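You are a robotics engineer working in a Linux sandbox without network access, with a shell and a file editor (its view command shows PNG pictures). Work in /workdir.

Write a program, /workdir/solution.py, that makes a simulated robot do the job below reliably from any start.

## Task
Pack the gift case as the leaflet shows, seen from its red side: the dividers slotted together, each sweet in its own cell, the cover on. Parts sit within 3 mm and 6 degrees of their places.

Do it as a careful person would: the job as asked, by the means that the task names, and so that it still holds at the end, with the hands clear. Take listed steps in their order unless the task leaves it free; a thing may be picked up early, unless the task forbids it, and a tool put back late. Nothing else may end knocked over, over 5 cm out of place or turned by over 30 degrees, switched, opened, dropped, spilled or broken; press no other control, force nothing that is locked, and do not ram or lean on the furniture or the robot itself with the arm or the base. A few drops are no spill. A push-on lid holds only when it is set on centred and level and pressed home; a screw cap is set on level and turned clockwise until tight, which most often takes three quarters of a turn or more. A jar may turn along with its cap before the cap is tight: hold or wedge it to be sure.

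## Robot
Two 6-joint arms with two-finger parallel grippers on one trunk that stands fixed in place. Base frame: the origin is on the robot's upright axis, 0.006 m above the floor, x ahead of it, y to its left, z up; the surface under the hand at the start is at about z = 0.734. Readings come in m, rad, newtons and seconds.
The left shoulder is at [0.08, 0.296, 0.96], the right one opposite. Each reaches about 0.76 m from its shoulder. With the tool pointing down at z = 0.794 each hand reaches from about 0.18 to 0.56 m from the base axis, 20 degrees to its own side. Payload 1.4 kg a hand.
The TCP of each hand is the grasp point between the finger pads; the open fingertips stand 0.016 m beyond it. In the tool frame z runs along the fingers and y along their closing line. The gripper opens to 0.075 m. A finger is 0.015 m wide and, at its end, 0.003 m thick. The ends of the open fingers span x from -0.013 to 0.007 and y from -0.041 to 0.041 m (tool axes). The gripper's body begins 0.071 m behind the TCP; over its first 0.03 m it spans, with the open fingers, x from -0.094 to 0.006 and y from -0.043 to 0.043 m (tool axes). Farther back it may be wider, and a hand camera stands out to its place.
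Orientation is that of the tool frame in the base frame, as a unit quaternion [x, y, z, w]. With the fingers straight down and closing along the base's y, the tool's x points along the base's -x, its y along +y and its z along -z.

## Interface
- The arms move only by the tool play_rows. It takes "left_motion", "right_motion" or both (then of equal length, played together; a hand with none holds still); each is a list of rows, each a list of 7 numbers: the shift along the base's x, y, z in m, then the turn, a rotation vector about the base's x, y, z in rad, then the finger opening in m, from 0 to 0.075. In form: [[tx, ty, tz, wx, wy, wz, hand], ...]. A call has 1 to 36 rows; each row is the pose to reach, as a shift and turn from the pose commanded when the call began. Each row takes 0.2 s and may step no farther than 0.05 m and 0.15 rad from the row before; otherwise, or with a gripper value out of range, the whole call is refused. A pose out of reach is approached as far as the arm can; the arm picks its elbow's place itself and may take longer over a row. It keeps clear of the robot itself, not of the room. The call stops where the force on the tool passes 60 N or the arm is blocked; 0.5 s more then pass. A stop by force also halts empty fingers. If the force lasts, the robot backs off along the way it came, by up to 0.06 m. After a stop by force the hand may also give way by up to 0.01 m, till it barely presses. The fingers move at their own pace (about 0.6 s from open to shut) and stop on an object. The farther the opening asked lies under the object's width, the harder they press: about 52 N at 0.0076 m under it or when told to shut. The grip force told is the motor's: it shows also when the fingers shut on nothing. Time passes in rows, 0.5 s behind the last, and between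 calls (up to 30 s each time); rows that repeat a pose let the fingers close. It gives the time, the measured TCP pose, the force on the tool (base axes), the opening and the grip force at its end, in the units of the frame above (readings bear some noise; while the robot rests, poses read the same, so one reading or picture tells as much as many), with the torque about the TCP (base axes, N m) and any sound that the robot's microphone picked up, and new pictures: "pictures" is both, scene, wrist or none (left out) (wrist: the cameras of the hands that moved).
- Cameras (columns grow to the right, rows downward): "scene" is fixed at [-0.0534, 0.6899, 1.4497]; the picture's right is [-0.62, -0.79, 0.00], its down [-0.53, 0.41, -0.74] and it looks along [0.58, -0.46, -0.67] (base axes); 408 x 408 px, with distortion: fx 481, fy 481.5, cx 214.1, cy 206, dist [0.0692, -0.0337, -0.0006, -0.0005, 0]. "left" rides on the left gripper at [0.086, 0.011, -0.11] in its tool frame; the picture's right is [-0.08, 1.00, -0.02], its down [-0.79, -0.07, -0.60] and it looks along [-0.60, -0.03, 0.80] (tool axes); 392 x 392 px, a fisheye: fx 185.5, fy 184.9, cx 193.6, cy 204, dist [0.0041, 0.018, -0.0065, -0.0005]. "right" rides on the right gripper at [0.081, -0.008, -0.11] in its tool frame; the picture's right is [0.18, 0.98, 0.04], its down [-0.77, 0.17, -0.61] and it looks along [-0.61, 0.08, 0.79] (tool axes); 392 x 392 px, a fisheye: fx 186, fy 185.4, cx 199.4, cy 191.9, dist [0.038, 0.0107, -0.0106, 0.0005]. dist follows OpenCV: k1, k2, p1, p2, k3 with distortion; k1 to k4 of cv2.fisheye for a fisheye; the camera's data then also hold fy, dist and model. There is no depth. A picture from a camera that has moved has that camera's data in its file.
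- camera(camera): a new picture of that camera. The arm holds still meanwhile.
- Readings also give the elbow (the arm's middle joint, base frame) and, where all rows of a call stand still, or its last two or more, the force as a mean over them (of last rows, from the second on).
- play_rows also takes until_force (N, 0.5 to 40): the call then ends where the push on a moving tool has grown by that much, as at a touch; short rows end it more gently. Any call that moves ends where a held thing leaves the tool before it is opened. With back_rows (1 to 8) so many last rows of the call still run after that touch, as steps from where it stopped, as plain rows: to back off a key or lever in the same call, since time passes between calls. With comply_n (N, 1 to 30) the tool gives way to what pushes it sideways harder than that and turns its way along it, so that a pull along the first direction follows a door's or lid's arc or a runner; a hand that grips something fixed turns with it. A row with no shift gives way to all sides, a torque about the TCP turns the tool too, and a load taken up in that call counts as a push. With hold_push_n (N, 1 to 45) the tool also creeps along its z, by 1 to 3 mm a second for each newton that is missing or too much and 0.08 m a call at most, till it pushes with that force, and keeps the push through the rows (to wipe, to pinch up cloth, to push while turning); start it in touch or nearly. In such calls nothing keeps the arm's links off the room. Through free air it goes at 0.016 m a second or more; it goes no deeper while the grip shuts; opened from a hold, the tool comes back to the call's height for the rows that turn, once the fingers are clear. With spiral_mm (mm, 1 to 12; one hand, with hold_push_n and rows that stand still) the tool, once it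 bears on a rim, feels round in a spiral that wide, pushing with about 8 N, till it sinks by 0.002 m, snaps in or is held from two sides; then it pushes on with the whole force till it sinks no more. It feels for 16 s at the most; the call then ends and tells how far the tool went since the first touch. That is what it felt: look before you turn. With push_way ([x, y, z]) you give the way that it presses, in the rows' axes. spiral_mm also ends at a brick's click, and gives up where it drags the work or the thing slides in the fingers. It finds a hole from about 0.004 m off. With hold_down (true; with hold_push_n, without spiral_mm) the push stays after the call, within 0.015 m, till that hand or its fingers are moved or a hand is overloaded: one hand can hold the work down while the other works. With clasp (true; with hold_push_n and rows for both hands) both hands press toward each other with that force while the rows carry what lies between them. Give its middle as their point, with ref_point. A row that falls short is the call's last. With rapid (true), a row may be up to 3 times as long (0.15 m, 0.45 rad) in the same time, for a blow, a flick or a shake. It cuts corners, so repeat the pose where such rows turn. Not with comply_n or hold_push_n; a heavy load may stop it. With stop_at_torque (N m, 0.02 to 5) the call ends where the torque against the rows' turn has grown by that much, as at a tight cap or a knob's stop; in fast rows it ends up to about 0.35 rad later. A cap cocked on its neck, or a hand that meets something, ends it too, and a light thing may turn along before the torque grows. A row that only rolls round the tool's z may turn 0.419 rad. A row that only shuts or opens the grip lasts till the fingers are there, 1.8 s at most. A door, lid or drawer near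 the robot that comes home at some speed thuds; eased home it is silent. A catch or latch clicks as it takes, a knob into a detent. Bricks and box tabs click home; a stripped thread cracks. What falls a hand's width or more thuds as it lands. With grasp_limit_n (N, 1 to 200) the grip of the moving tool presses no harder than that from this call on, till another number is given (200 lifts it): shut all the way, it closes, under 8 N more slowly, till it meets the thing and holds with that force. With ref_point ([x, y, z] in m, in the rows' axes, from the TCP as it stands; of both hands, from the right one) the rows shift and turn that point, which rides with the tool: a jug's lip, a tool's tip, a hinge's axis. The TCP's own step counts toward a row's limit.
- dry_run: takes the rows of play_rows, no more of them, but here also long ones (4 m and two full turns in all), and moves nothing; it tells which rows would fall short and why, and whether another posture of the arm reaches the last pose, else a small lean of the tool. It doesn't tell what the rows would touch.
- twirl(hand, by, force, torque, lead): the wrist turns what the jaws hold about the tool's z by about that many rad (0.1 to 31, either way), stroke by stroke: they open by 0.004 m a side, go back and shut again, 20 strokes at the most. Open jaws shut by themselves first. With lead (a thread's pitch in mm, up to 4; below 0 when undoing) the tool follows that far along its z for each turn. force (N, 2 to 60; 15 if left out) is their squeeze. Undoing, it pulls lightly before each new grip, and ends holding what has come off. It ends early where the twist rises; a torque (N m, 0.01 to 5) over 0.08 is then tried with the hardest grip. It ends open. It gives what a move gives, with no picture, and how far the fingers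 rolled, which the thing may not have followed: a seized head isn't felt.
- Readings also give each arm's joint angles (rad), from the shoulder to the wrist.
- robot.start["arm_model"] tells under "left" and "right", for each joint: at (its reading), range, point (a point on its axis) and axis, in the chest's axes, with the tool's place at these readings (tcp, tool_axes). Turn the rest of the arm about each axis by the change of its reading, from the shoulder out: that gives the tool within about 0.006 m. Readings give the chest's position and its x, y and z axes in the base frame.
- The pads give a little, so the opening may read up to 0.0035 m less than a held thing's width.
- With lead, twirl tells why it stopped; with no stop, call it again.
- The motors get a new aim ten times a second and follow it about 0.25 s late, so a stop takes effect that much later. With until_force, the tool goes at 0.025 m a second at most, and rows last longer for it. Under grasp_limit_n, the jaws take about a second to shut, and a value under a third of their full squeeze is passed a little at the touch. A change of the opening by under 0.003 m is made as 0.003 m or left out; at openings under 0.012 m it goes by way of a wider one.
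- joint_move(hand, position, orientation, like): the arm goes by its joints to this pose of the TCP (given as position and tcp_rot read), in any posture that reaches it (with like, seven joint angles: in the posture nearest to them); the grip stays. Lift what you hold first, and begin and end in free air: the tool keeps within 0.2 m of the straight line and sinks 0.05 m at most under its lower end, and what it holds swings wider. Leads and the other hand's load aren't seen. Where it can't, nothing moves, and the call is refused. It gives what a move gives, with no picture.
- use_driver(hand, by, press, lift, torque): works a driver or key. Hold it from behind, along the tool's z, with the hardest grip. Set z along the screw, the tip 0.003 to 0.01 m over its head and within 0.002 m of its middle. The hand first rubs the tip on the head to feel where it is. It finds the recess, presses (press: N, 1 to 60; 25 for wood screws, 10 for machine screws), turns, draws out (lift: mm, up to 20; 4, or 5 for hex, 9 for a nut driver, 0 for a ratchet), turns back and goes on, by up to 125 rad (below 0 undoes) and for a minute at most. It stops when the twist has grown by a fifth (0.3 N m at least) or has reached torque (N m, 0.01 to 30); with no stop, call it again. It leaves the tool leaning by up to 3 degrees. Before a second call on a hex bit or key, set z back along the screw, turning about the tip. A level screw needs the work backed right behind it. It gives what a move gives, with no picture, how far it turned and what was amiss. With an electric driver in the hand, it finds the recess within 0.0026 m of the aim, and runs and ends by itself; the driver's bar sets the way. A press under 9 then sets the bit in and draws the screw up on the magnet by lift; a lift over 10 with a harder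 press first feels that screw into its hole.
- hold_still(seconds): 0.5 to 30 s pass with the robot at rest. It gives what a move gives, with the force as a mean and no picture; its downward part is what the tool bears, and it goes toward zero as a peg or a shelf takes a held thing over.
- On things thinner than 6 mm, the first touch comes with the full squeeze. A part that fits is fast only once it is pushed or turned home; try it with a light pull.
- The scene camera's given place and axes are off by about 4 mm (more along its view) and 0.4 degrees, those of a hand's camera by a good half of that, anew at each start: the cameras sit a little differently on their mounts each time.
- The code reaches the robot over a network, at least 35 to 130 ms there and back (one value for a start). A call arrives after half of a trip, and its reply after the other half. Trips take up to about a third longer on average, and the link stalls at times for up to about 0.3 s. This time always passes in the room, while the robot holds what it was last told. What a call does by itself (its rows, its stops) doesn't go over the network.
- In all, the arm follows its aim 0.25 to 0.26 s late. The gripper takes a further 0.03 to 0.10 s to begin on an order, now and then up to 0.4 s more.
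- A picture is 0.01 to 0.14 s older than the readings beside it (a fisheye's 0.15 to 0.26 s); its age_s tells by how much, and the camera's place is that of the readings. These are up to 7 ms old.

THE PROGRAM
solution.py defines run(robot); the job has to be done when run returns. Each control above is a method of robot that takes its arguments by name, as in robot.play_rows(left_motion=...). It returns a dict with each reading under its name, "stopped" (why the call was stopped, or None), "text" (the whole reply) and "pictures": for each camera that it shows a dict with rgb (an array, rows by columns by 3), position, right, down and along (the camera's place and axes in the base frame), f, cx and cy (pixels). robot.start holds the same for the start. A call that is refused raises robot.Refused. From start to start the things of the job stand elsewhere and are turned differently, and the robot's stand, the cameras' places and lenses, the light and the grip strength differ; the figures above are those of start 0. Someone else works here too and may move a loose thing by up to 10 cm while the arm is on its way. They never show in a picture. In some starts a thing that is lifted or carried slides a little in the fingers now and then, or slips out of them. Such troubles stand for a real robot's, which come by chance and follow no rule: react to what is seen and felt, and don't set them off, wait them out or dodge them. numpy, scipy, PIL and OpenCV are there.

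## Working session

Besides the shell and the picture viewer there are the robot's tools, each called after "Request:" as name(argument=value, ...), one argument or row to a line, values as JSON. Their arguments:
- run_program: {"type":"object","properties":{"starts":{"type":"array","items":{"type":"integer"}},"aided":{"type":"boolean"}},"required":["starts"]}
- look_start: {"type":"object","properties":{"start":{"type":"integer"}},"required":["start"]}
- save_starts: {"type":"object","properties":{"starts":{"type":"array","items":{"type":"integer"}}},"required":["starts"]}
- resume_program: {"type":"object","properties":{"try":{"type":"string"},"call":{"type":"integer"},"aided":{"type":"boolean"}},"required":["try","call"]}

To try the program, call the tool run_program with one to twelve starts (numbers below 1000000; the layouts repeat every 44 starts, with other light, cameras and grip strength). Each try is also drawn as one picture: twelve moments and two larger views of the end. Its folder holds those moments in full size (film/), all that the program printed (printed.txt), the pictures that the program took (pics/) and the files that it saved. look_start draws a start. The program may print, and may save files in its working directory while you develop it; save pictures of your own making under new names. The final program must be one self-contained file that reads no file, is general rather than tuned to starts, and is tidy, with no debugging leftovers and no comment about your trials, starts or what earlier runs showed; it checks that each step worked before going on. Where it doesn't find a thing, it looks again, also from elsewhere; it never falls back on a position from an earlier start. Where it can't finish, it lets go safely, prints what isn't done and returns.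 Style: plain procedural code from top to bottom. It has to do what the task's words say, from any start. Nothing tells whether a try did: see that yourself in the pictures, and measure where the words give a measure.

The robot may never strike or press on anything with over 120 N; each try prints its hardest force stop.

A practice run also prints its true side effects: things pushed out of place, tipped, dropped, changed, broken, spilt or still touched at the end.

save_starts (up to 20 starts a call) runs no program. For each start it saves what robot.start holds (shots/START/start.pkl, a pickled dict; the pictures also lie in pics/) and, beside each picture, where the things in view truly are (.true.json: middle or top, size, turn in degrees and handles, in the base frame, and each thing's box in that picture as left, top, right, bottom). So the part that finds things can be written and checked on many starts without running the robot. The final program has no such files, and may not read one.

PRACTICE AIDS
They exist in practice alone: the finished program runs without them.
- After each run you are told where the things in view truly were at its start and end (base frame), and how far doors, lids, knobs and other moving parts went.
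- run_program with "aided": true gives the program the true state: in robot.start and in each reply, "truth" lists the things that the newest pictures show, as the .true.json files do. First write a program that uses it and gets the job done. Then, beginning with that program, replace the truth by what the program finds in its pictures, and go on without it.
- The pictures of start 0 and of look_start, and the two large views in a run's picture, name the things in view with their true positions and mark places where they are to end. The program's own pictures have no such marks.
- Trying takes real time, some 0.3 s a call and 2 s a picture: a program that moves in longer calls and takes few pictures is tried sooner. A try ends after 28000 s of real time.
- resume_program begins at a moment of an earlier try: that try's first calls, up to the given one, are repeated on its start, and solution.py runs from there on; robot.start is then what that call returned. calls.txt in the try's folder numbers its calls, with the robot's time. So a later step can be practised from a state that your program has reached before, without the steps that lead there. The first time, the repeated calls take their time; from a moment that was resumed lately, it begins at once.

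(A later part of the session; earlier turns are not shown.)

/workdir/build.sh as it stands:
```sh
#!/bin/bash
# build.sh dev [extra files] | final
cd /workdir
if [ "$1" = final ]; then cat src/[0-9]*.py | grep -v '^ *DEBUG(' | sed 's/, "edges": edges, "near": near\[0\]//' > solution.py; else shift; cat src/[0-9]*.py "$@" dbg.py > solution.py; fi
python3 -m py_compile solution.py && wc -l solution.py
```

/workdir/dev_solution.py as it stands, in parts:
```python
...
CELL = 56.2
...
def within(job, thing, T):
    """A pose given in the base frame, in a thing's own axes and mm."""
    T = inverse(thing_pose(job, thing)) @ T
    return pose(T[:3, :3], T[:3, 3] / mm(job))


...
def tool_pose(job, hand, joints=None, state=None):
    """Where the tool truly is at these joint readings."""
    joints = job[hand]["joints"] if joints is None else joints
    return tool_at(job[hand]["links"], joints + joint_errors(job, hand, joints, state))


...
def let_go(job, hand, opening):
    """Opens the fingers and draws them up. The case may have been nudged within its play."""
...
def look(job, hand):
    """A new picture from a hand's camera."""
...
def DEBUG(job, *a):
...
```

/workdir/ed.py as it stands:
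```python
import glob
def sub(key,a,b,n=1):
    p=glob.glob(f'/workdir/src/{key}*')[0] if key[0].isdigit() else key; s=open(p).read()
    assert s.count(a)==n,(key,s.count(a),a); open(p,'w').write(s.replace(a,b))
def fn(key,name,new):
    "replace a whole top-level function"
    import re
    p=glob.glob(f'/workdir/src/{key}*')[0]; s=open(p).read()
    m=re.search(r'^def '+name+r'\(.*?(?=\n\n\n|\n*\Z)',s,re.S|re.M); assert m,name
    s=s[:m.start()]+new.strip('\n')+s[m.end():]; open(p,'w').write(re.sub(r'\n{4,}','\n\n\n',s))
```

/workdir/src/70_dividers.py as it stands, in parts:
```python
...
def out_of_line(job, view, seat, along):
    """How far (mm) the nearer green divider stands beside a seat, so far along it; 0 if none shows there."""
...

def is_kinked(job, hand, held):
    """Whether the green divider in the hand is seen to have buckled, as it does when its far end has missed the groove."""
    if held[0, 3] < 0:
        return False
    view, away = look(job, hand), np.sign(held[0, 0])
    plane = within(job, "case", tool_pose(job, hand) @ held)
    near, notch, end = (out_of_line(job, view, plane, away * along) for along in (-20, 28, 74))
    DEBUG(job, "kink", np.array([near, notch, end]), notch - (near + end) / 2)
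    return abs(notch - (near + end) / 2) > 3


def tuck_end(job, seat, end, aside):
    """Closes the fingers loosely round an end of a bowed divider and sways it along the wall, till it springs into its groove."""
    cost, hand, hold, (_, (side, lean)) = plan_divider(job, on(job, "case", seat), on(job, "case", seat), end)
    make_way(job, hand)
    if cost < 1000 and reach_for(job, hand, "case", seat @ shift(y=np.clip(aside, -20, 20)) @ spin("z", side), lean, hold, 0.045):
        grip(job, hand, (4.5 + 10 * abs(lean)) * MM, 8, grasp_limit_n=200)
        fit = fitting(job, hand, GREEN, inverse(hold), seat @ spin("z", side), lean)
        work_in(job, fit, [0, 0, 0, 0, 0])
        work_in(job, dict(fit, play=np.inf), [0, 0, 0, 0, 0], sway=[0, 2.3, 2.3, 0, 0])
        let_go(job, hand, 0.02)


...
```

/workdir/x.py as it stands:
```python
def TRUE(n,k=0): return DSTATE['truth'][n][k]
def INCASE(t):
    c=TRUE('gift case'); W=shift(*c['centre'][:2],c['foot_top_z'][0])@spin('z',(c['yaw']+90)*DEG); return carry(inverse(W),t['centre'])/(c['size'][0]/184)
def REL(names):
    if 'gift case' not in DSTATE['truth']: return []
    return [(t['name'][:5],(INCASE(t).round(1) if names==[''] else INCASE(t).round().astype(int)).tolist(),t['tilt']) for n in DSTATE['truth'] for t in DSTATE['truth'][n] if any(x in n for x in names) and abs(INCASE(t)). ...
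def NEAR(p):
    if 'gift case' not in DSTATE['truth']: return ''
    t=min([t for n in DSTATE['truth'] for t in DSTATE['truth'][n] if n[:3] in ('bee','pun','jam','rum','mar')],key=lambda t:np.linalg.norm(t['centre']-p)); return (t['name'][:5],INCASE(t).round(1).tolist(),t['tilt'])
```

Request:
run_program(
  starts=[256,315,183,85,137],
  aided=true,
)

```text
start 256: the program ran to its end; ended at 504 s after 205 calls; force stops 0; side effects: sweet long is still touched; picture: runs/074_start256/film.png
truly, at the start (base frame, m): green divider middle [0.414, -0.208, 0.752], turned -93.0 degrees; gold divider middle [0.472, -0.212, 0.752], turned -93.0 degrees; green divider middle [0.443, -0.21, 0.752], turned -93.0 degrees; gold divider middle [0.501, -0.213, 0.752], turned -93.0 degrees; beehive sweet middle [0.532, 0.439, 0.755], turned 33.0 degrees; punch cake middle [0.64, 0.411, 0.753], turned -130.0 degrees; jam biscuit middle [0.471, 0.44, 0.751], turned 179.0 degrees; rum ball middle [0.636, 0.33, 0.754], turned 112.0 degrees; marzipan dome middle [0.454, 0.296, 0.754], turned -180.0 degrees; punch cake middle [0.559, 0.256, 0.753], turned -107.0 degrees; jam biscuit middle [0.458, 0.362, 0.751], turned -166.0 degrees; rum ball middle [0.615, 0.247, 0.754], turned -63.0 degrees; beehive sweet middle [0.547, 0.334, 0.755], turned 171.0 degrees; clear cover middle [0.653, -0.279, 0.759], turned -76.0 degrees; divider rack middle [0.457, -0.211, 0.742], turned -93.0 degrees; gift case middle [0.598, 0.049, 0.749], turned -94.0 degrees
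truly, at the end (base frame, m): green divider middle [0.292, 0.471, 0.958], turned -157.0 degrees; gold divider middle [0.472, -0.212, 0.752], turned -93.0 degrees; green divider middle [0.443, -0.21, 0.752], turned -93.0 degrees; gold divider middle [0.501, -0.213, 0.752], turned -93.0 degrees; beehive sweet middle [0.532, 0.439, 0.755], turned 33.0 degrees; punch cake middle [0.64, 0.411, 0.753], turned -130.0 degrees; jam biscuit middle [0.471, 0.44, 0.751], turned 179.0 degrees; rum ball middle [0.636, 0.33, 0.754], turned 112.0 degrees; marzipan dome middle [0.454, 0.296, 0.754], turned -180.0 degrees; punch cake middle [0.559, 0.256, 0.753], turned -107.0 degrees; jam biscuit middle [0.458, 0.362, 0.751], turned -166.0 degrees; rum ball middle [0.615, 0.247, 0.754], turned -63.0 degrees; beehive sweet middle [0.547, 0.334, 0.755], turned 171.0 degrees; clear cover middle [0.653, -0.279, 0.759], turned -76.0 degrees; divider rack middle [0.457, -0.211, 0.742], turned -93.0 degrees; sweets tray middle [0.547, 0.345, 0.74], turned -92.0 degrees
not taken 1

start 315: the program ran to its end; ended at 904 s after 387 calls; force stops 0; side effects: none; picture: runs/074_start315/film.png
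truly, at the start (base frame, m): green divider middle [0.502, -0.185, 0.75], turned -79.0 degrees; gold divider middle [0.561, -0.173, 0.75], turned -79.0 degrees; green divider middle [0.531, -0.179, 0.75], turned -79.0 degrees; gold divider middle [0.59, -0.167, 0.75], turned -79.0 degrees; beehive sweet middle [0.595, 0.468, 0.753], turned 169.0 degrees; punch cake middle [0.69, 0.372, 0.752], turned 167.0 degrees; jam biscuit middle [0.594, 0.315, 0.75], turned -43.0 degrees; rum ball middle [0.545, 0.31, 0.753], turned -2.0 degrees; marzipan dome middle [0.542, 0.454, 0.752], turned -77.0 degrees; punch cake middle [0.529, 0.399, 0.752], turned 46.0 degrees; jam biscuit middle [0.699, 0.448, 0.75], turned -155.0 degrees; rum ball middle [0.649, 0.316, 0.753], turned -30.0 degrees; beehive sweet middle [0.612, 0.371, 0.753], turned 75.0 degrees; clear cover middle [0.745, -0.196, 0.758], turned -76.0 degrees; divider rack middle [0.546, -0.176, 0.74], turned -79.0 degrees; sweets tray middle [0.612, 0.386, 0.738], turned -97.0 degrees
truly, at the end (base frame, m): green divider middle [0.61, 0.102, 0.749], turned -87.0 degrees; gold divider middle [0.562, -0.174, 0.75], turned -79.0 degrees; green divider middle [0.533, -0.18, 0.75], turned -79.0 degrees; gold divider middle [0.592, -0.168, 0.75], turned -79.0 degrees; beehive sweet middle [0.595, 0.468, 0.753], turned 169.0 degrees; punch cake middle [0.69, 0.372, 0.752], turned 167.0 degrees; jam biscuit middle [0.594, 0.315, 0.75], turned -43.0 degrees; rum ball middle [0.545, 0.31, 0.753], turned -2.0 degrees; marzipan dome middle [0.542, 0.454, 0.752], turned -77.0 degrees; punch cake middle [0.529, 0.399, 0.752], turned 46.0 degrees; jam biscuit middle [0.699, 0.448, 0.75], turned -155.0 degrees; rum ball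 middle [0.649, 0.316, 0.753], turned -30.0 degrees; beehive sweet middle [0.612, 0.371, 0.753], turned 75.0 degrees; clear cover middle [0.745, -0.196, 0.758], turned -76.0 degrees; sweets tray middle [0.612, 0.386, 0.738], turned -97.0 degrees

start 183: the program ran to its end; ended at 839 s after 393 calls; force stops 0; side effects: none; picture: runs/074_start183/film.png
truly, at the start (base frame, m): green divider middle [0.435, -0.165, 0.751], turned -74.0 degrees; gold divider middle [0.496, -0.147, 0.751], turned -74.0 degrees; green divider middle [0.465, -0.156, 0.751], turned -74.0 degrees; gold divider middle [0.527, -0.138, 0.751], turned -74.0 degrees; beehive sweet middle [0.589, 0.484, 0.754], turned 118.0 degrees; punch cake middle [0.565, 0.293, 0.753], turned 136.0 degrees; jam biscuit middle [0.485, 0.36, 0.75], turned -79.0 degrees; rum ball middle [0.609, 0.339, 0.754], turned -34.0 degrees; marzipan dome middle [0.52, 0.496, 0.753], turned -108.0 degrees; punch cake middle [0.47, 0.451, 0.753], turned 14.0 degrees; jam biscuit middle [0.44, 0.407, 0.75], turned 146.0 degrees; rum ball middle [0.637, 0.391, 0.754], turned -64.0 degrees; beehive sweet middle [0.543, 0.386, 0.754], turned 44.0 degrees; clear cover middle [0.75, -0.217, 0.759], turned -78.0 degrees; divider rack middle [0.481, -0.152, 0.741], turned -74.0 degrees; sweets tray middle [0.543, 0.402, 0.738], turned -129.0 degrees
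truly, at the end (base frame, m): green divider middle [0.612, 0.102, 0.75], turned -87.0 degrees; gold divider middle [0.496, -0.147, 0.751], turned -74.0 degrees; green divider middle [0.465, -0.156, 0.751], turned -74.0 degrees; gold divider middle [0.527, -0.138, 0.751], turned -74.0 degrees; beehive sweet middle [0.589, 0.484, 0.754], turned 118.0 degrees; punch cake middle [0.565, 0.293, 0.753], turned 136.0 degrees; jam biscuit middle [0.485, 0.36, 0.75], turned -79.0 degrees; rum ball middle [0.609, 0.339, 0.754], turned -34.0 degrees; marzipan dome middle [0.52, 0.496, 0.753], turned -108.0 degrees; punch cake middle [0.47, 0.451, 0.753], turned 14.0 degrees; jam biscuit middle [0.44, 0.407, 0.75], turned 146.0 degrees; rum ball middle [0.637, 0.391, 0.754], turned -64.0 degrees; beehive sweet middle [0.543, 0.386, 0.754], turned 44.0 degrees; clear cover middle [0.75, -0.217, 0.759], turned -78.0 degrees; sweets tray middle [0.543, 0.402, 0.738], turned -129.0 degrees

start 85: the program ran to its end; ended at 788 s after 368 calls; force stops 0; side effects: none; picture: runs/074_start85/film.png
truly, at the start (base frame, m): green divider middle [0.447, -0.228, 0.749], turned -93.0 degrees; gold divider middle [0.504, -0.231, 0.749], turned -93.0 degrees; green divider middle [0.476, -0.229, 0.749], turned -93.0 degrees; gold divider middle [0.533, -0.233, 0.749], turned -93.0 degrees; beehive sweet middle [0.433, 0.346, 0.752], turned 59.0 degrees; punch cake middle [0.448, 0.229, 0.75], turned 116.0 degrees; jam biscuit middle [0.391, 0.377, 0.748], turned 164.0 degrees; rum ball middle [0.468, 0.271, 0.751], turned -155.0 degrees; marzipan dome middle [0.384, 0.242, 0.751], turned 122.0 degrees; punch cake middle [0.364, 0.324, 0.75], turned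 155.0 degrees; jam biscuit middle [0.327, 0.235, 0.748], turned 107.0 degrees; rum ball middle [0.484, 0.315, 0.751], turned 36.0 degrees; beehive sweet middle [0.413, 0.298, 0.752], turned -91.0 degrees; clear cover middle [0.672, -0.284, 0.756], turned -82.0 degrees; sweets tray middle [0.419, 0.292, 0.737], turned -108.0 degrees; gift case middle [0.509, 0.02, 0.747], turned -87.0 degrees
truly, at the end (base frame, m): green divider middle [0.537, 0.023, 0.748], turned 92.0 degrees; gold divider middle [0.504, -0.231, 0.749], turned -93.0 degrees; green divider middle [0.475, -0.23, 0.749], turned -93.0 degrees; gold divider middle [0.532, -0.233, 0.749], turned -93.0 degrees; beehive sweet middle [0.433, 0.346, 0.752], turned 59.0 degrees; punch cake middle [0.448, 0.229, 0.75], turned 116.0 degrees; jam biscuit middle [0.391, 0.377, 0.748], turned 164.0 degrees; rum ball middle [0.468, 0.271, 0.751], turned -155.0 degrees; marzipan dome middle [0.384, 0.242, 0.751], turned 122.0 degrees; punch cake middle [0.364, 0.324, 0.75], turned 155.0 degrees; jam biscuit middle [0.327, 0.235, 0.748], turned 107.0 degrees; rum ball middle [0.484, 0.315, 0.751], turned 36.0 degrees; beehive sweet middle [0.413, 0.298, 0.752], turned -91.0 degrees; clear cover middle [0.672, -0.284, 0.756], turned -82.0 degrees; sweets tray middle [0.419, 0.292, 0.737], turned -108.0 degrees; divider rack middle [0.489, -0.231, 0.739], turned -93.0 degrees

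start 137: the program ran to its end; ended at 821 s after 375 calls; force stops 0; side effects: none; picture: runs/074_start137/film.png
truly, at the start (base frame, m): green divider middle [0.351, -0.169, 0.754], turned -113.0 degrees; gold divider middle [0.41, -0.194, 0.754], turned -113.0 degrees; green divider middle [0.381, -0.182, 0.754], turned -113.0 degrees; gold divider middle [0.44, -0.207, 0.754], turned -113.0 degrees; beehive sweet middle [0.411, 0.386, 0.757], turned 44.0 degrees; punch cake middle [0.486, 0.425, 0.755], turned 127.0 degrees; jam biscuit middle [0.605, 0.299, 0.753], turned -156.0 degrees; rum ball middle [0.6, 0.366, 0.756], turned 120.0 degrees; marzipan dome middle [0.538, 0.275, 0.756], turned -136.0 degrees; punch cake middle [0.44, 0.338, 0.755], turned 105.0 degrees; jam biscuit middle [0.488, 0.265, 0.753], turned 69.0 degrees; rum ball middle [0.576, 0.422, 0.756], turned -93.0 degrees; beehive sweet middle [0.543, 0.35, 0.757], turned 80.0 degrees; clear cover middle [0.634, -0.242, 0.762], turned -88.0 degrees; divider rack middle [0.396, -0.188, 0.744], turned -113.0 degrees; gift case middle [0.535, 0.072, 0.752], turned -86.0 degrees
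truly, at the end (base frame, m): green divider middle [0.564, 0.073, 0.753], turned -86.0 degrees; gold divider middle [0.41, -0.194, 0.754], turned -113.0 degrees; green divider middle [0.381, -0.182, 0.754], turned -113.0 degrees; gold divider middle [0.44, -0.207, 0.754], turned -113.0 degrees; beehive sweet middle [0.411, 0.386, 0.757], turned 44.0 degrees; punch cake middle [0.486, 0.425, 0.755], turned 127.0 degrees; jam biscuit middle [0.605, 0.299, 0.753], turned -156.0 degrees; rum ball middle [0.6, 0.366, 0.756], turned 120.0 degrees; marzipan dome middle [0.538, 0.275, 0.756], turned -136.0 degrees; punch cake middle [0.44, 0.338, 0.755], turned 105.0 degrees; jam biscuit middle [0.488, 0.265, 0.753], turned 69.0 degrees; rum ball middle [0.576, 0.422, 0.756], turned -93.0 degrees; beehive sweet middle [0.543, 0.35, 0.757], turned 80.0 degrees; clear cover middle [0.634, -0.242, 0.762], turned -88.0 degrees; sweets tray middle [0.524, 0.349, 0.741], turned -69.0 degrees; divider rack middle [0.395, -0.188, 0.744], turned -113.0 degrees
```

```bash
cd /workdir; for s in 256 315 183 85 137; do echo == $s; grep -E "\] (kink|ends|result False)" runs/074_start$s/dbg.txt | cut -c1-80 | awk '/kink/{v=$NF; if(v<0)v=-v; if(v<1.5){printf "k0 "; next}} /ends/ && /15\], 0\)|16\], 0\)/{printf "ok\n"; next} {print}' | tr '\n' '|'; echo; done; grep -v " mv \|fit case" runs/074_start256/dbg.txt | sed -n '/STEP/,$p' | cut -c1-130 | head -90
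```

```text
== 256
[76] result False [('green', [25, -4, 37], 13)]|k0 ok|[149] result False [('green', [21, 6, 40], 13)]|[166] kink [ 1.02  6.12 16.51] -2.644|[172] ends [14.8   3.56  0.  ] [('green', [15, 12, 25], 93)]|[187] ends [0 0 0] [('green', [59, -21, 67], 75)]|
== 315
ok|k0 ok|[117] result False [('green', [30, 1, 33], 5)]|k0 ok|k0 ok|k0 ok|k0 ok|k0 ok|k0 ok|[292] result False [('green', [26, 1, 33], 4)]|k0 ok|k0 [339] ends [0.02 0.25 0.58] [('green', [27, 1, 15], 1)]|[368] result False [('green', [26, 1, 33], 4)]|k0 ok|
== 183
[61] ends [17.35 10.03  9.12] [('green', [33, 1, 23], 3)]|[78] ends [18.87 10.3  12.14] [('green', [33, 1, 23], 1)]|ok|k0 ok|k0 ok|k0 ok|k0 ok|k0 ok|k0 ok|k0 ok|k0 ok|k0 ok|k0 ok|
== 85
k0 ok|ok|ok|ok|ok|ok|k0 ok|k0 ok|k0 ok|k0 ok|k0 ok|
== 137
ok|k0 ok|k0 ok|[151] kink [ -1.88 -12.37   0.  ] -11.44|k0 ok|k0 ok|k0 ok|k0 ok|k0 ok|k0 ok|k0 ok|k0 ok|
[31] STEP green
[31] plan right 19.3 [  57.7     0.     25.57   -0.   -160.01   -0.  ] [  0.   0. 180.  13.]
[33] find rack 0.875 0.4568 -0.2128 -0.03491
[33]   fit rack 0.99 161 [-1.77  0.36 -1.86 -0.19  0.09 -1.77]
[33]   fit rack 0.99 161 [ 0.02  0.03 -0.18 -0.06  0.03 -0.01]
[33] slots {0: 4, 1: 4, 2: 5, 3: 5}
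[33] plan right 19.29 [  57.67    0.     25.56   -0.   -160.01   -0.  ] [  0.   0. 180.  13.]
[35]   fit rack 0.9 429 [-1.85 -1.19  2.04 -0.32  0.14 -0.06]
[37]   fit rack 0.91 580 [-0.53  0.24  0.35 -0.01  0.49 -0.04]
[42]   fit rack 0.95 331 [-0.07  0.11 -0.16 -0.01  0.03 -0.12]
[48]   fit held 0.93 81 [-0.49  0.    0.01 -0.03  0.    0.03]
[48] try
[49] now [-5.    0.    0.   23.58 35.58] [0 0 0 0 0] 0 [-5.89  1.13  0.64 24.84 35.61]
[51] now [-4.67 -0.66 -0.88 16.62 26.52]
[52]   off [ 0.    0.    0.   17.58 25.58] [0.  1.8 0.6 0.  0. ] 0 [10.07  2.27  5.76 17.46 22.89]
[53]   off [ 0.    0.    0.   17.58 25.58] [0.  1.8 0.6 0.  0. ] -0.2407 [10.23  1.82  4.91 17.68 22.84]
[54]   off [ 0.    0.    0.   17.58 25.58] [0.  1.8 0.6 0.  0. ] -0.4426 [10.4   0.97  3.51 17.57 22.09]
[55] now [ 0.    0.    0.   17.58 25.58] [0.  1.8 0.6 0.  0. ] -0.5769 [ 9.74 -0.86  0.47 17.46 21.31]
[56]   off [-5.    0.    0.   23.58 35.58] [0 0 0 0 0] -0.5769 [ -5.    -7.95 -10.38  19.23  29.89]
[57]   off [-5.    0.    0.   23.58 35.58] [0 0 0 0 0] -0.02699 [-7.2  -2.36 -3.86 23.39 35.81]
[58] now [-5.    0.    0.   23.58 35.58] [0 0 0 0 0] 0.1595 [-6.27 -1.02 -0.87 21.47 34.05]
[62] now [-4.73  1.07  0.6  15.8  26.53]
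[63]   off [ 0.    0.    0.   15.08 25.58] [0.  1.8 0.6 0.  0. ] 0.1595 [ 9.27  4.3   7.49 17.33 25.59]
[64]   off [ 0.    0.    0.   15.08 25.58] [0.  1.8 0.6 0.  0. ] -0.1944 [ 9.18  4.06  6.27 17.83 26.08]
[65]   off [ 0.    0.    0.   15.08 25.58] [0.  1.8 0.6 0.  0. ] -0.5042 [ 9.56  3.25  5.29 17.32 25.11]
[66]   off [ 0.    0.    0.   15.08 25.58] [0.  1.8 0.6 0.  0. ] -0.7605 [ 9.02  2.27  3.33 16.91 24.9 ]
[67] now [ 0.    0.    0.   15.08 25.58] [0.  1.8 0.6 0.  0. ] -0.9285 [ 6.96 -0.32 -0.23 17.49 26.3 ]
[68]   off [ 0.5   0.    0.   15.08 17.58] [0.  0.  1.8 0.  0. ] -0.9285 [ 5.02 -2.18 -4.34 17.86 18.23]
[69]   off [ 0.5   0.    0.   15.08 17.58] [0.  0.  1.8 0.  0. ] -0.7326 [ 5.11 -2.1  -3.36 17.8  18.29]
[70]   off [ 0.5   0.    0.   15.08 17.58] [0.  0.  1.8 0.  0. ] -0.5686 [ 4.94 -1.47 -2.91 17.82 18.35]
[71] now [ 0.5   0.    0.   15.08 17.58] [0.  0.  1.8 0.  0. ] -0.4372 [ 4.76 -1.02 -2.45 18.54 19.18]
[72] now [ 0.    0.    0.   15.08 25.58] [0.  2.4 0.8 0.  0. ] -0.4372 [ 5.32 -1.54 -1.52 16.95 24.38]
[73] now [ 0.5   0.    0.   15.08 17.58] [0.  0.  2.4 0.  0. ] -0.4372 [ 7.36  1.06  0.57 17.71 19.32]
[74]   off [ 0.    0.    0.   15.08 25.58] [0. 3. 1. 0. 0.] -0.4372 [ 4.13 -1.98 -1.87 17.29 25.47]
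[75] now [ 0.    0.    0.   15.08 25.58] [0. 3. 1. 0. 0.] -0.3216 [ 4.87 -0.36  0.23 18.3  26.75]
[76] now [ 0.5   0.    0.   15.08 17.58] [0 0 3 0 0] -0.3216 [ 6.1  -0.28 -0.72 18.26 19.2 ]
[76] result False [('green', [25, -4, 37], 13)]
[78]   fit held 0.93 82 [ 0.2   0.07  0.03 -0.06  0.   -0.11]
[78] try
[79]   off [-5.    0.    0.   23.57 35.57] [0 0 0 0 0] 0 [-7.1  -4.14 -4.53 20.08 30.14]
[80] now [-5.    0.    0.   23.57 35.57] [0 0 0 0 0] 0.26 [-5.89  1.57  1.96 25.12 36.69]
[82] now [-4.09  0.41  0.69 16.67 26.37]
[83]   off [ 0.    0.    0.   17.57 25.57] [0.  1.8 0.6 0.  0. ] 0.26 [ 4.35  4.67  7.46 20.47 27.6 ]
[84]   off [ 0.    0.    0.   17.57 25.57] [0.  1.8 0.6 0.  0. ] -0.1039 [ 5.15  2.49  4.42 19.59 25.96]
[85]   off [ 0.    0.    0.   17.57 25.57] [0.  1.8 0.6 0.  0. ] -0.3113 [ 4.98  2.34  2.69 20.08 26.04]
[86] now [ 0.    0.    0.   17.57 25.57] [0.  1.8 0.6 0.  0. ] -0.4622 [ 4.81  1.16  1.58 19.54 26.44]
[87]   off [-5.    0.    0.   23.57 35.57] [0 0 0 0 0] -0.4622 [-3.25 -4.08 -5.2  21.9  32.45]
[88]   off [-5.    0.    0.   23.57 35.57] [0 0 0 0 0] -0.184 [-3.29 -6.84 -7.19 16.14 27.05]
[89] now [-5.    0.    0.   23.57 35.57] [0 0 0 0 0] 0.237 [-5.75 -0.42  0.25 21.82 34.67]
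[92] now [-4.98 -0.23 -0.17 16.01 27.93]
[93]   off [ 0.    0.    0.   15.07 25.57] [0.  1.8 0.6 0.  0. ] 0.237 [ 2.67  4.51  6.46 17.25 28.4 ]
[94]   off [ 0.    0.    0.   15.07 25.57] [0.  1.8 0.6 0.  0. ] -0.09215 [ 3.02  3.8   4.97 17.08 27.99]
[95]   off [ 0.    0.    0.   15.07 25.57] [0.  1.8 0.6 0.  0. ] -0.3553 [ 2.69  3.67  4.55 17.08 27.43]
[96]   off [ 0.    0.    0.   15.07 25.57] [0.  1.8 0.6 0.  0. ] -0.6016 [ 2.96  2.68  2.5  14.48 24.44]
[97]   off [ 0.    0.    0.   15.07 25.57] [0.  1.8 0.6 0.  0. ] -0.7571 [ 2.45  2.59  1.52 14.55 24.16]
[98]   off [ 0.    0.    0.   15.07 25.57] [0.  1.8 0.6 0.  0. ] -0.8806 [ 2.02  2.45  1.37 14.56 24.21]
[99] now [ 0.5   0.    0.   15.07 17.57] [0.  0.  1.8 0.  0. ] -0.995 [ 1.53  1.32 -1.4  15.31 16.64]
[99] result True [('green', [27, 0, 32], 13)]
[100] now [ 0.    0.    0.   16.31 16.31] [0. 0. 0. 0. 0.] -0.995 [ 0.81  0.72 -1.82 16.28 16.56]
[101] kink [0.32 0.46 2.15] -0.7741
[107] ends [0.76 0.55 0.68] [('green', [28, 0, 16], 0)]
[111]   fit held 0.9 240 [-0.04 -2.11 -1.44 -1.38 -0.23  0.04]
[111] inspect 0.8958 [-0.04 -2.11 -1.44 -1.38 -0.23  0.04] [('green', [28, 0, 16], 0)]
[113]   fit held 0.78 230 [-0.4   0.82  1.01  0.64 -0.09  0.16]
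[113] inspect 0.7783 [-0.44 -1.27 -0.45 -0.74 -0.31  0.2 ] [('green', [28, 0, 16], 0)]
[113] plan right 40.61 [  57.57    0.     25.52   -0.   -160.01   -0.  ] [180.  13. 180.  13.]
[130]   fit held 0.94 82 [ 0.69 -0.03  0.04 -0.06  0.03 -0.15]
[130] try
[131]   off [-5.    0.    0.   23.61 35.61] [0 0 0 0 0] 0 [-5.21 -2.19 -2.88 19.9  30.11]
[132] now [-5.    0.    0.   23.61 35.61] [0 0 0 0 0] 0.1521 [-5.45  0.81  1.17 22.37 33.98]
[136] now [-3.36 -0.04  0.63 16.12 24.39]
[137]   off [ 0.    0.    0.   17.61 25.61] [0.  1.8 0.6 0.  0. ] 0.1521 [ 4.69  1.55  3.56 15.18 21.76]
[138]   off [ 0.    0.    0.   17.61 25.61] [0.  1.8 0.6 0.  0. ] -0.001381 [ 4.85  1.6   3.92 15.29 22.25]
[139] now [ 0.    0.    0.   17.61 25.61] [0.  1.8 0.6 0.  0. ] -0.1671 [ 5.72  0.31  1.91 14.53 20.75]
[140] now [ 0.5   0.    0.   17.61 17.61] [0.  0.  1.8 0.  0. ] -0.1671 [ 4.47 -0.13 -0.38 18.06 18.51]
[141] now [ 0.    0.    0.   17.61 25.61] [0.  2.4 0.8 0.  0. ] -0.1671 [ 5.54 -0.57  0.44 15.73 20.5 ]
[142]   off [ 0.5   0.    0.   17.61 17.61] [0.  0.  2.4 0.  0. ] -0.1671 [ 4.72 -1.2  -2.48 17.32 19.06]
[143]   off [ 0.5   0.    0.   17.61 17.61] [0.  0.  2.4 0.  0. ] -0.05665 [ 4.06 -1.83 -2.67 17.77 18.65]
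[144]   off [ 0.5   0.    0.   17.61 17.61] [0.  0.  2.4 0.  0. ] 0.07818 [ 3.12  2.54  2.3  19.72 19.38]
[145] now [ 0.5   0.    0.   17.61 17.61] [0.  0.  2.4 0.  0. ] -0.06685 [ 3.38  0.24 -0.34 18.25 18.07]
[146]   off [ 0.    0.    0.   17.61 25.61] [0. 3. 1. 0. 0.] -0.06685 [ 4.89  4.04  5.4  16.93 22.19]
[147] now [ 0.    0.    0.   17.61 25.61] [0. 3. 1. 0. 0.] -0.35 [ 5.11 -1.24 -0.36 15.12 20.88]
[148]   off [ 0.5   0.    0.   17.61 17.61] [0 0 3 0 0] -0.35 [ 3.85 -4.29 -6.19 18.08 18.24]
[149] now [ 0.5   0.    0.   17.61 17.61] [0 0 3 0 0] -0.03572 [ 2.61 -0.72 -1.09 19.04 19.56]
[149] result False [('green', [21, 6, 40], 13)]
[151]   fit held 0.95 82 [-0.24 -0.16 -0.11  0.06 -0.02  0.22]
[151] try
[152] now [-5.    0.    0.   23.61 35.61] [0 0 0 0 0] 0 [-2.3  -0.71 -0.52 21.58 30.12]
[156] now [-3.13 -0.92 -0.41 12.15 21.12]
[157]   off [ 0.    0.    0.   17.61 25.61] [0.  1.8 0.6 0.  0. ] 0 [ 4.18  1.44  3.46 14.69 20.85]
```

```bash
cd /workdir && PYTHONPATH=. python3 - <<'E'
from ed import *
fn('70','is_kinked','''
def is_bent(job, hand, held):
    """Whether the green divider in the hand is seen to be bent, as it is when its far end has missed the groove."""
    if held[0, 3] < 0:
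        return False
    view, plane = look(job, hand), within(job, "case", tool_pose(job, hand) @ held)
    off = [out_of_line(job, view, plane, along * np.sign(held[0, 0])) for along in (CELL / 2, 72)]
    DEBUG(job, "kink", np.array(off), np.abs(off).max())
    return np.abs(off).max() > 4
''')
sub('70','is_kinked(job, hand, held)','is_bent(job, hand, held)')
sub('70','''        let_go(job, hand, 0.02)
''','''        let_go(job, hand, job[hand]["width"] + 0.014)
''')
E
sed -i 's/else 10/else 8/' x5.py; ./build.sh dev x.py x5.py
```

```text
2049 solution.py
```

Request:
run_program(
  starts=[256,36,442,2],
  aided=true,
)

```text
start 256: the program ran to its end; ended at 788 s after 320 calls; force stops 0; side effects: none; picture: runs/075_start256/film.png
truly, at the start (base frame, m): green divider middle [0.414, -0.208, 0.752], turned -93.0 degrees; gold divider middle [0.472, -0.212, 0.752], turned -93.0 degrees; green divider middle [0.443, -0.21, 0.752], turned -93.0 degrees; gold divider middle [0.501, -0.213, 0.752], turned -93.0 degrees; beehive sweet middle [0.532, 0.439, 0.755], turned 33.0 degrees; punch cake middle [0.64, 0.411, 0.753], turned -130.0 degrees; jam biscuit middle [0.471, 0.44, 0.751], turned 179.0 degrees; rum ball middle [0.636, 0.33, 0.754], turned 112.0 degrees; marzipan dome middle [0.454, 0.296, 0.754], turned -180.0 degrees; punch cake middle [0.559, 0.256, 0.753], turned -107.0 degrees; jam biscuit middle [0.458, 0.362, 0.751], turned -166.0 degrees; rum ball middle [0.615, 0.247, 0.754], turned -63.0 degrees; beehive sweet middle [0.547, 0.334, 0.755], turned 171.0 degrees; clear cover middle [0.653, -0.279, 0.759], turned -76.0 degrees; divider rack middle [0.457, -0.211, 0.742], turned -93.0 degrees; gift case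 middle [0.598, 0.049, 0.749], turned -94.0 degrees
truly, at the end (base frame, m): green divider middle [0.598, 0.049, 0.742], turned 109.0 degrees; gold divider middle [0.472, -0.211, 0.752], turned -93.0 degrees; green divider middle [0.442, -0.21, 0.752], turned -93.0 degrees; gold divider middle [0.501, -0.213, 0.752], turned -93.0 degrees; beehive sweet middle [0.532, 0.439, 0.755], turned 33.0 degrees; punch cake middle [0.64, 0.411, 0.753], turned -130.0 degrees; jam biscuit middle [0.471, 0.44, 0.751], turned 179.0 degrees; rum ball middle [0.636, 0.33, 0.754], turned 112.0 degrees; marzipan dome middle [0.454, 0.296, 0.754], turned -180.0 degrees; punch cake middle [0.559, 0.256, 0.753], turned -107.0 degrees; jam biscuit middle [0.458, 0.362, 0.751], turned -166.0 degrees; rum ball middle [0.615, 0.247, 0.754], turned -63.0 degrees; beehive sweet middle [0.547, 0.334, 0.755], turned 171.0 degrees; clear cover middle [0.653, -0.279, 0.759], turned -76.0 degrees; divider rack middle [0.457, -0.211, 0.742], turned -93.0 degrees; sweets tray middle [0.547, 0.345, 0.74], turned -92.0 degrees
not taken 1

start 36: the program ran to its end; ended at 465 s after 223 calls; force stops 0; side effects: none; picture: runs/075_start36/film.png
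truly, at the start (base frame, m): green divider middle [0.414, -0.208, 0.752], turned -93.0 degrees; gold divider middle [0.472, -0.212, 0.752], turned -93.0 degrees; green divider middle [0.443, -0.21, 0.752], turned -93.0 degrees; gold divider middle [0.501, -0.213, 0.752], turned -93.0 degrees; beehive sweet middle [0.532, 0.439, 0.755], turned 33.0 degrees; punch cake middle [0.64, 0.411, 0.753], turned -130.0 degrees; jam biscuit middle [0.471, 0.44, 0.751], turned 179.0 degrees; rum ball middle [0.636, 0.33, 0.754], turned 112.0 degrees; marzipan dome middle [0.454, 0.296, 0.754], turned -180.0 degrees; punch cake middle [0.559, 0.256, 0.753], turned -107.0 degrees; jam biscuit middle [0.458, 0.362, 0.751], turned -166.0 degrees; rum ball middle [0.615, 0.247, 0.754], turned -63.0 degrees; beehive sweet middle [0.547, 0.334, 0.755], turned 171.0 degrees; clear cover middle [0.653, -0.279, 0.759], turned -76.0 degrees; divider rack middle [0.457, -0.211, 0.742], turned -93.0 degrees; gift case middle [0.598, 0.049, 0.749], turned -94.0 degrees
truly, at the end (base frame, m): green divider middle [0.594, 0.047, 0.753], turned 72.0 degrees; gold divider middle [0.472, -0.212, 0.752], turned -93.0 degrees; green divider middle [0.443, -0.21, 0.752], turned -93.0 degrees; gold divider middle [0.501, -0.213, 0.752], turned -93.0 degrees; beehive sweet middle [0.532, 0.439, 0.755], turned 33.0 degrees; punch cake middle [0.64, 0.411, 0.753], turned -130.0 degrees; jam biscuit middle [0.471, 0.44, 0.751], turned 179.0 degrees; rum ball middle [0.636, 0.33, 0.754], turned 112.0 degrees; marzipan dome middle [0.454, 0.296, 0.754], turned -180.0 degrees; punch cake middle [0.559, 0.256, 0.753], turned -107.0 degrees; jam biscuit middle [0.458, 0.362, 0.751], turned -166.0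 degrees; rum ball middle [0.615, 0.247, 0.754], turned -63.0 degrees; beehive sweet middle [0.547, 0.334, 0.755], turned 171.0 degrees; clear cover middle [0.653, -0.279, 0.759], turned -76.0 degrees; divider rack middle [0.457, -0.211, 0.742], turned -93.0 degrees; sweets tray middle [0.547, 0.345, 0.74], turned -92.0 degrees
a divider could not be found, reached or slotted in

start 442: the program ran to its end; ended at 568 s after 237 calls; force stops 0; side effects: none; picture: runs/075_start442/film.png
truly, at the start (base frame, m): green divider middle [0.507, -0.271, 0.763], turned -82.0 degrees; gold divider middle [0.565, -0.263, 0.763], turned -82.0 degrees; green divider middle [0.536, -0.267, 0.763], turned -82.0 degrees; gold divider middle [0.594, -0.259, 0.763], turned -82.0 degrees; beehive sweet middle [0.478, 0.352, 0.766], turned 151.0 degrees; punch cake middle [0.606, 0.235, 0.765], turned -104.0 degrees; jam biscuit middle [0.545, 0.218, 0.763], turned -140.0 degrees; rum ball middle [0.444, 0.274, 0.766], turned 42.0 degrees; marzipan dome middle [0.402, 0.301, 0.765], turned 70.0 degrees; punch cake middle [0.533, 0.353, 0.765], turned -147.0 degrees; jam biscuit middle [0.46, 0.19, 0.763], turned -79.0 degrees; rum ball middle [0.552, 0.309, 0.766], turned 77.0 degrees; beehive sweet middle [0.511, 0.253, 0.766], turned -147.0 degrees; clear cover middle [0.727, -0.235, 0.771], turned -90.0 degrees; sweets tray middle [0.505, 0.279, 0.751], turned -65.0 degrees; divider rack middle [0.55, -0.265, 0.753], turned -82.0 degrees
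truly, at the end (base frame, m): green divider middle [0.589, 0.016, 0.754], turned 115.0 degrees; gold divider middle [0.565, -0.263, 0.763], turned -82.0 degrees; green divider middle [0.536, -0.267, 0.763], turned -82.0 degrees; gold divider middle [0.594, -0.259, 0.763], turned -82.0 degrees; beehive sweet middle [0.478, 0.352, 0.766], turned 151.0 degrees; punch cake middle [0.606, 0.235, 0.765], turned -104.0 degrees; jam biscuit middle [0.545, 0.218, 0.763], turned -140.0 degrees; rum ball middle [0.444, 0.274, 0.766], turned 42.0 degrees; marzipan dome middle [0.402, 0.301, 0.765], turned 70.0 degrees; punch cake middle [0.533, 0.353, 0.765], turned -147.0 degrees; jam biscuit middle [0.46, 0.19, 0.763], turned -79.0 degrees; rum ball middle [0.552, 0.309, 0.766], turned 77.0 degrees; beehive sweet middle [0.511, 0.253, 0.766], turned -147.0 degrees; clear cover middle [0.727, -0.235, 0.771], turned -90.0 degrees; sweets tray middle [0.505, 0.279, 0.751], turned -65.0 degrees; divider rack middle [0.55, -0.265, 0.753], turned -82.0 degrees
not taken 2

start 2: the program ran to its end; ended at 691 s after 332 calls; force stops 0; side effects: none; picture: runs/075_start2/film.png
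truly, at the start (base frame, m): green divider middle [0.507, -0.271, 0.763], turned -82.0 degrees; gold divider middle [0.565, -0.263, 0.763], turned -82.0 degrees; green divider middle [0.536, -0.267, 0.763], turned -82.0 degrees; gold divider middle [0.594, -0.259, 0.763], turned -82.0 degrees; beehive sweet middle [0.477, 0.352, 0.766], turned 151.0 degrees; punch cake middle [0.606, 0.236, 0.765], turned -104.0 degrees; jam biscuit middle [0.545, 0.218, 0.763], turned -140.0 degrees; rum ball middle [0.444, 0.274, 0.766], turned 42.0 degrees; marzipan dome middle [0.402, 0.301, 0.765], turned 70.0 degrees; punch cake middle [0.533, 0.353, 0.765], turned -147.0 degrees; jam biscuit middle [0.46, 0.19, 0.763], turned -79.0 degrees; rum ball middle [0.552, 0.309, 0.766], turned 77.0 degrees; beehive sweet middle [0.511, 0.254, 0.766], turned -147.0 degrees; clear cover middle [0.727, -0.235, 0.771], turned -90.0 degrees; sweets tray middle [0.505, 0.279, 0.751], turned -65.0 degrees; divider rack middle [0.551, -0.265, 0.753], turned -82.0 degrees
truly, at the end (base frame, m): green divider middle [0.61, 0.019, 0.762], turned 94.0 degrees; gold divider middle [0.566, -0.264, 0.763], turned -83.0 degrees; green divider middle [0.537, -0.267, 0.763], turned -83.0 degrees; gold divider middle [0.595, -0.26, 0.763], turned -83.0 degrees; beehive sweet middle [0.477, 0.352, 0.766], turned 151.0 degrees; punch cake middle [0.606, 0.236, 0.765], turned -104.0 degrees; jam biscuit middle [0.545, 0.218, 0.763], turned -140.0 degrees; rum ball middle [0.444, 0.274, 0.766], turned 42.0 degrees; marzipan dome middle [0.402, 0.301, 0.765], turned 70.0 degrees; punch cake middle [0.533, 0.353, 0.765], turned -147.0 degrees; jam biscuit middle [0.46, 0.19, 0.763], turned -79.0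 degrees; rum ball middle [0.552, 0.309, 0.766], turned 77.0 degrees; beehive sweet middle [0.511, 0.254, 0.766], turned -147.0 degrees; clear cover middle [0.727, -0.235, 0.771], turned -90.0 degrees; sweets tray middle [0.505, 0.279, 0.751], turned -65.0 degrees; divider rack middle [0.551, -0.265, 0.753], turned -82.0 degrees
```

```bash
cd /workdir && for s in 256 36 442 2; do echo == $s; grep -v " mv \|fit " runs/075_start$s/dbg.txt | grep -B2 -E "\] (kink)" --no-group-separator -A1 | cut -c1-130 | head -40; done
```

```text
== 256
[60] result True [('green', [26, 0, 32], 13)]
[61] now [ 0.   0.   0.  16.3 16.3] [0. 0. 0. 0. 0.] 0 [ 1.26 -0.75 -0.77 13.64 14.1 ]
[62] kink [ 0.08 -0.06] 0.07653
[68] ends [0.73 0.9  0.54] [('green', [28, 0, 16], 0)]
[173] result True [('green', [21, 1, 35], 14)]
[174] now [ 0.    0.    0.   16.31 16.31] [0. 0. 0. 0. 0.] -0.3759 [ 2.95 -0.73 -0.38 13.44 14.  ]
[175] kink [10.74 10.63] 10.74
[177] try
[225] result True [('green', [27, 1, 33], 14)]
[226] now [ 0.    0.    0.   16.31 16.31] [0. 0. 0. 0. 0.] -0.2248 [ 0.55 -0.06  0.29 11.72 13.15]
[227] kink [-0.53 -0.68] 0.679
[233] ends [25.08 41.27  2.07] [('green', [4, -2, 16], 0)]
== 36
[57] result True [('green', [29, -8, 35], 14)]
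[58] now [ 0.   0.   0.  16.3 16.3] [0. 0. 0. 0. 0.] -0.4759 [ 8.32  0.3   0.76 18.12 13.65]
[59] kink [ 0.04 -0.07] 0.07241
[65] ends [ 8.04 13.06  2.5 ] [('green', [20, -8, 19], 90)]
== 442
[80] result True [('green', [26, -1, 33], 13)]
[81] now [ 0.    0.    0.   16.49 16.49] [0. 0. 0. 0. 0.] -0.02395 [ 0.52  0.42 -0.3  15.23 14.64]
[82] kink [0.43 0.71] 0.7109
[87] ends [0.02 1.69 0.34] [('green', [29, -1, 15], 0)]
[115] result True [('green', [28, 1, 27], 6)]
[116] now [ 0.    0.    0.   12.02 12.02] [0. 0. 0. 0. 0.] 0.1116 [3.33 0.88 0.79 9.29 9.03]
[117] kink [0.4  0.68] 0.6821
[122] ends [0.64 0.53 0.61] [('green', [28, 0, 15], 0)]
[146] result True [('green', [28, 1, 28], 6)]
[147] now [ 0.    0.    0.   12.02 12.02] [0. 0. 0. 0. 0.] 0.1674 [1.97 0.4  0.34 9.94 9.38]
[148] kink [0.09 0.24] 0.244
[153] ends [11.83  1.9  23.4 ] [('green', [28, -1, 27], 8)]
== 2
[66] result True [('green', [26, 2, 35], 12)]
[67] now [ 0.   0.   0.  16.4 16.4] [0. 0. 0. 0. 0.] 0.1444 [-0.72 -1.01 -1.73 15.75 17.63]
[68] kink [2.06 4.96] 4.958
[70] try
[88] result True [('green', [27, -1, 33], 13)]
[89] now [ 0.   0.   0.  16.4 16.4] [0. 0. 0. 0. 0.] 0.1186 [ 0.91  0.02  0.47 14.83 14.48]
[90] kink [-0.14 -0.24] 0.2354
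[95] ends [0.04 0.77 0.02] [('green', [29, 0, 15], 0)]
[124] result True [('green', [28, 1, 28], 6)]
[125] now [ 0.    0.    0.   11.94 11.94] [0. 0. 0. 0. 0.] 0.2638 [1.78 0.72 0.53 9.6  9.7 ]
[126] kink [-0.68 -0.55] 0.6798
[131] ends [0.4  0.47 0.81] [('green', [28, 1, 15], 0)]
[151] result True [('green', [28, 1, 26], 5)]
[152] now [ 0.    0.    0.   10.39 10.39] [0. 0. 0. 0. 0.] 0 [1.44 0.46 0.9  6.84 5.77]
[153] kink [-0.73 -0.59] 0.7312
[158] ends [0.32 0.73 1.08] [('green', [29, 1, 15], 0)]
[180] result True [('green', [28, 1, 26], 5)]
[181] now [ 0.   0.   0.  10.4 10.4] [0. 0. 0. 0. 0.] 0.05259 [1.44 0.53 0.36 7.39 7.02]
[182] kink [-0.81 -0.57] 0.8138
[187] ends [0.04 0.56 1.13] [('green', [29, 0, 15], 0)]
[210] result True [('green', [28, 1, 27], 5)]
[211] now [ 0.    0.    0.   11.95 11.95] [0. 0. 0. 0. 0.] 0.262 [1.58 0.98 0.72 8.67 7.66]
[212] kink [-0.39 -0.14] 0.3931
[217] ends [0.4  0.33 0.02] [('green', [28, 0, 15], 0)]
[238] result True [('green', [28, 1, 28], 6)]
[239] now [ 0.    0.    0.   11.95 11.95] [0. 0. 0. 0. 0.] 0.03086 [1.11 0.89 0.72 9.76 8.94]
[240] kink [-0.8  -0.39] 0.802
[245] ends [0.42 0.25 0.35] [('green', [28, 1, 15], 1)]
[268] result True [('green', [28, 1, 28], 6)]
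[269] now [ 0.    0.    0.   11.96 11.96] [0. 0. 0. 0. 0.] 0.1083 [0.93 0.87 0.96 9.45 8.95]
[270] kink [-0.81 -0.61] 0.8077
[275] ends [0.13 0.54 0.45] [('green', [29, 1, 15], 0)]
[294] result True [('green', [28, 1, 28], 6)]
[295] now [ 0.    0.    0.   11.94 11.94] [0. 0. 0. 0. 0.] 0 [ 0.72  0.25 -0.08  9.16  8.47]
[296] kink [-0.49 -0.22] 0.4861
[301] ends [0.13 0.74 0.62] [('green', [29, 0, 15], 0)]
[324] result True [('green', [28, 1, 28], 6)]
[325] now [ 0.    0.    0.   11.93 11.93] [0. 0. 0. 0. 0.] 0.4794 [1.1  0.7  1.11 9.87 9.87]
[326] kink [-0.63 -0.4 ] 0.6309
[331] ends [0.24 0.21 0.53] [('green', [29, 0, 15], 0)]
```

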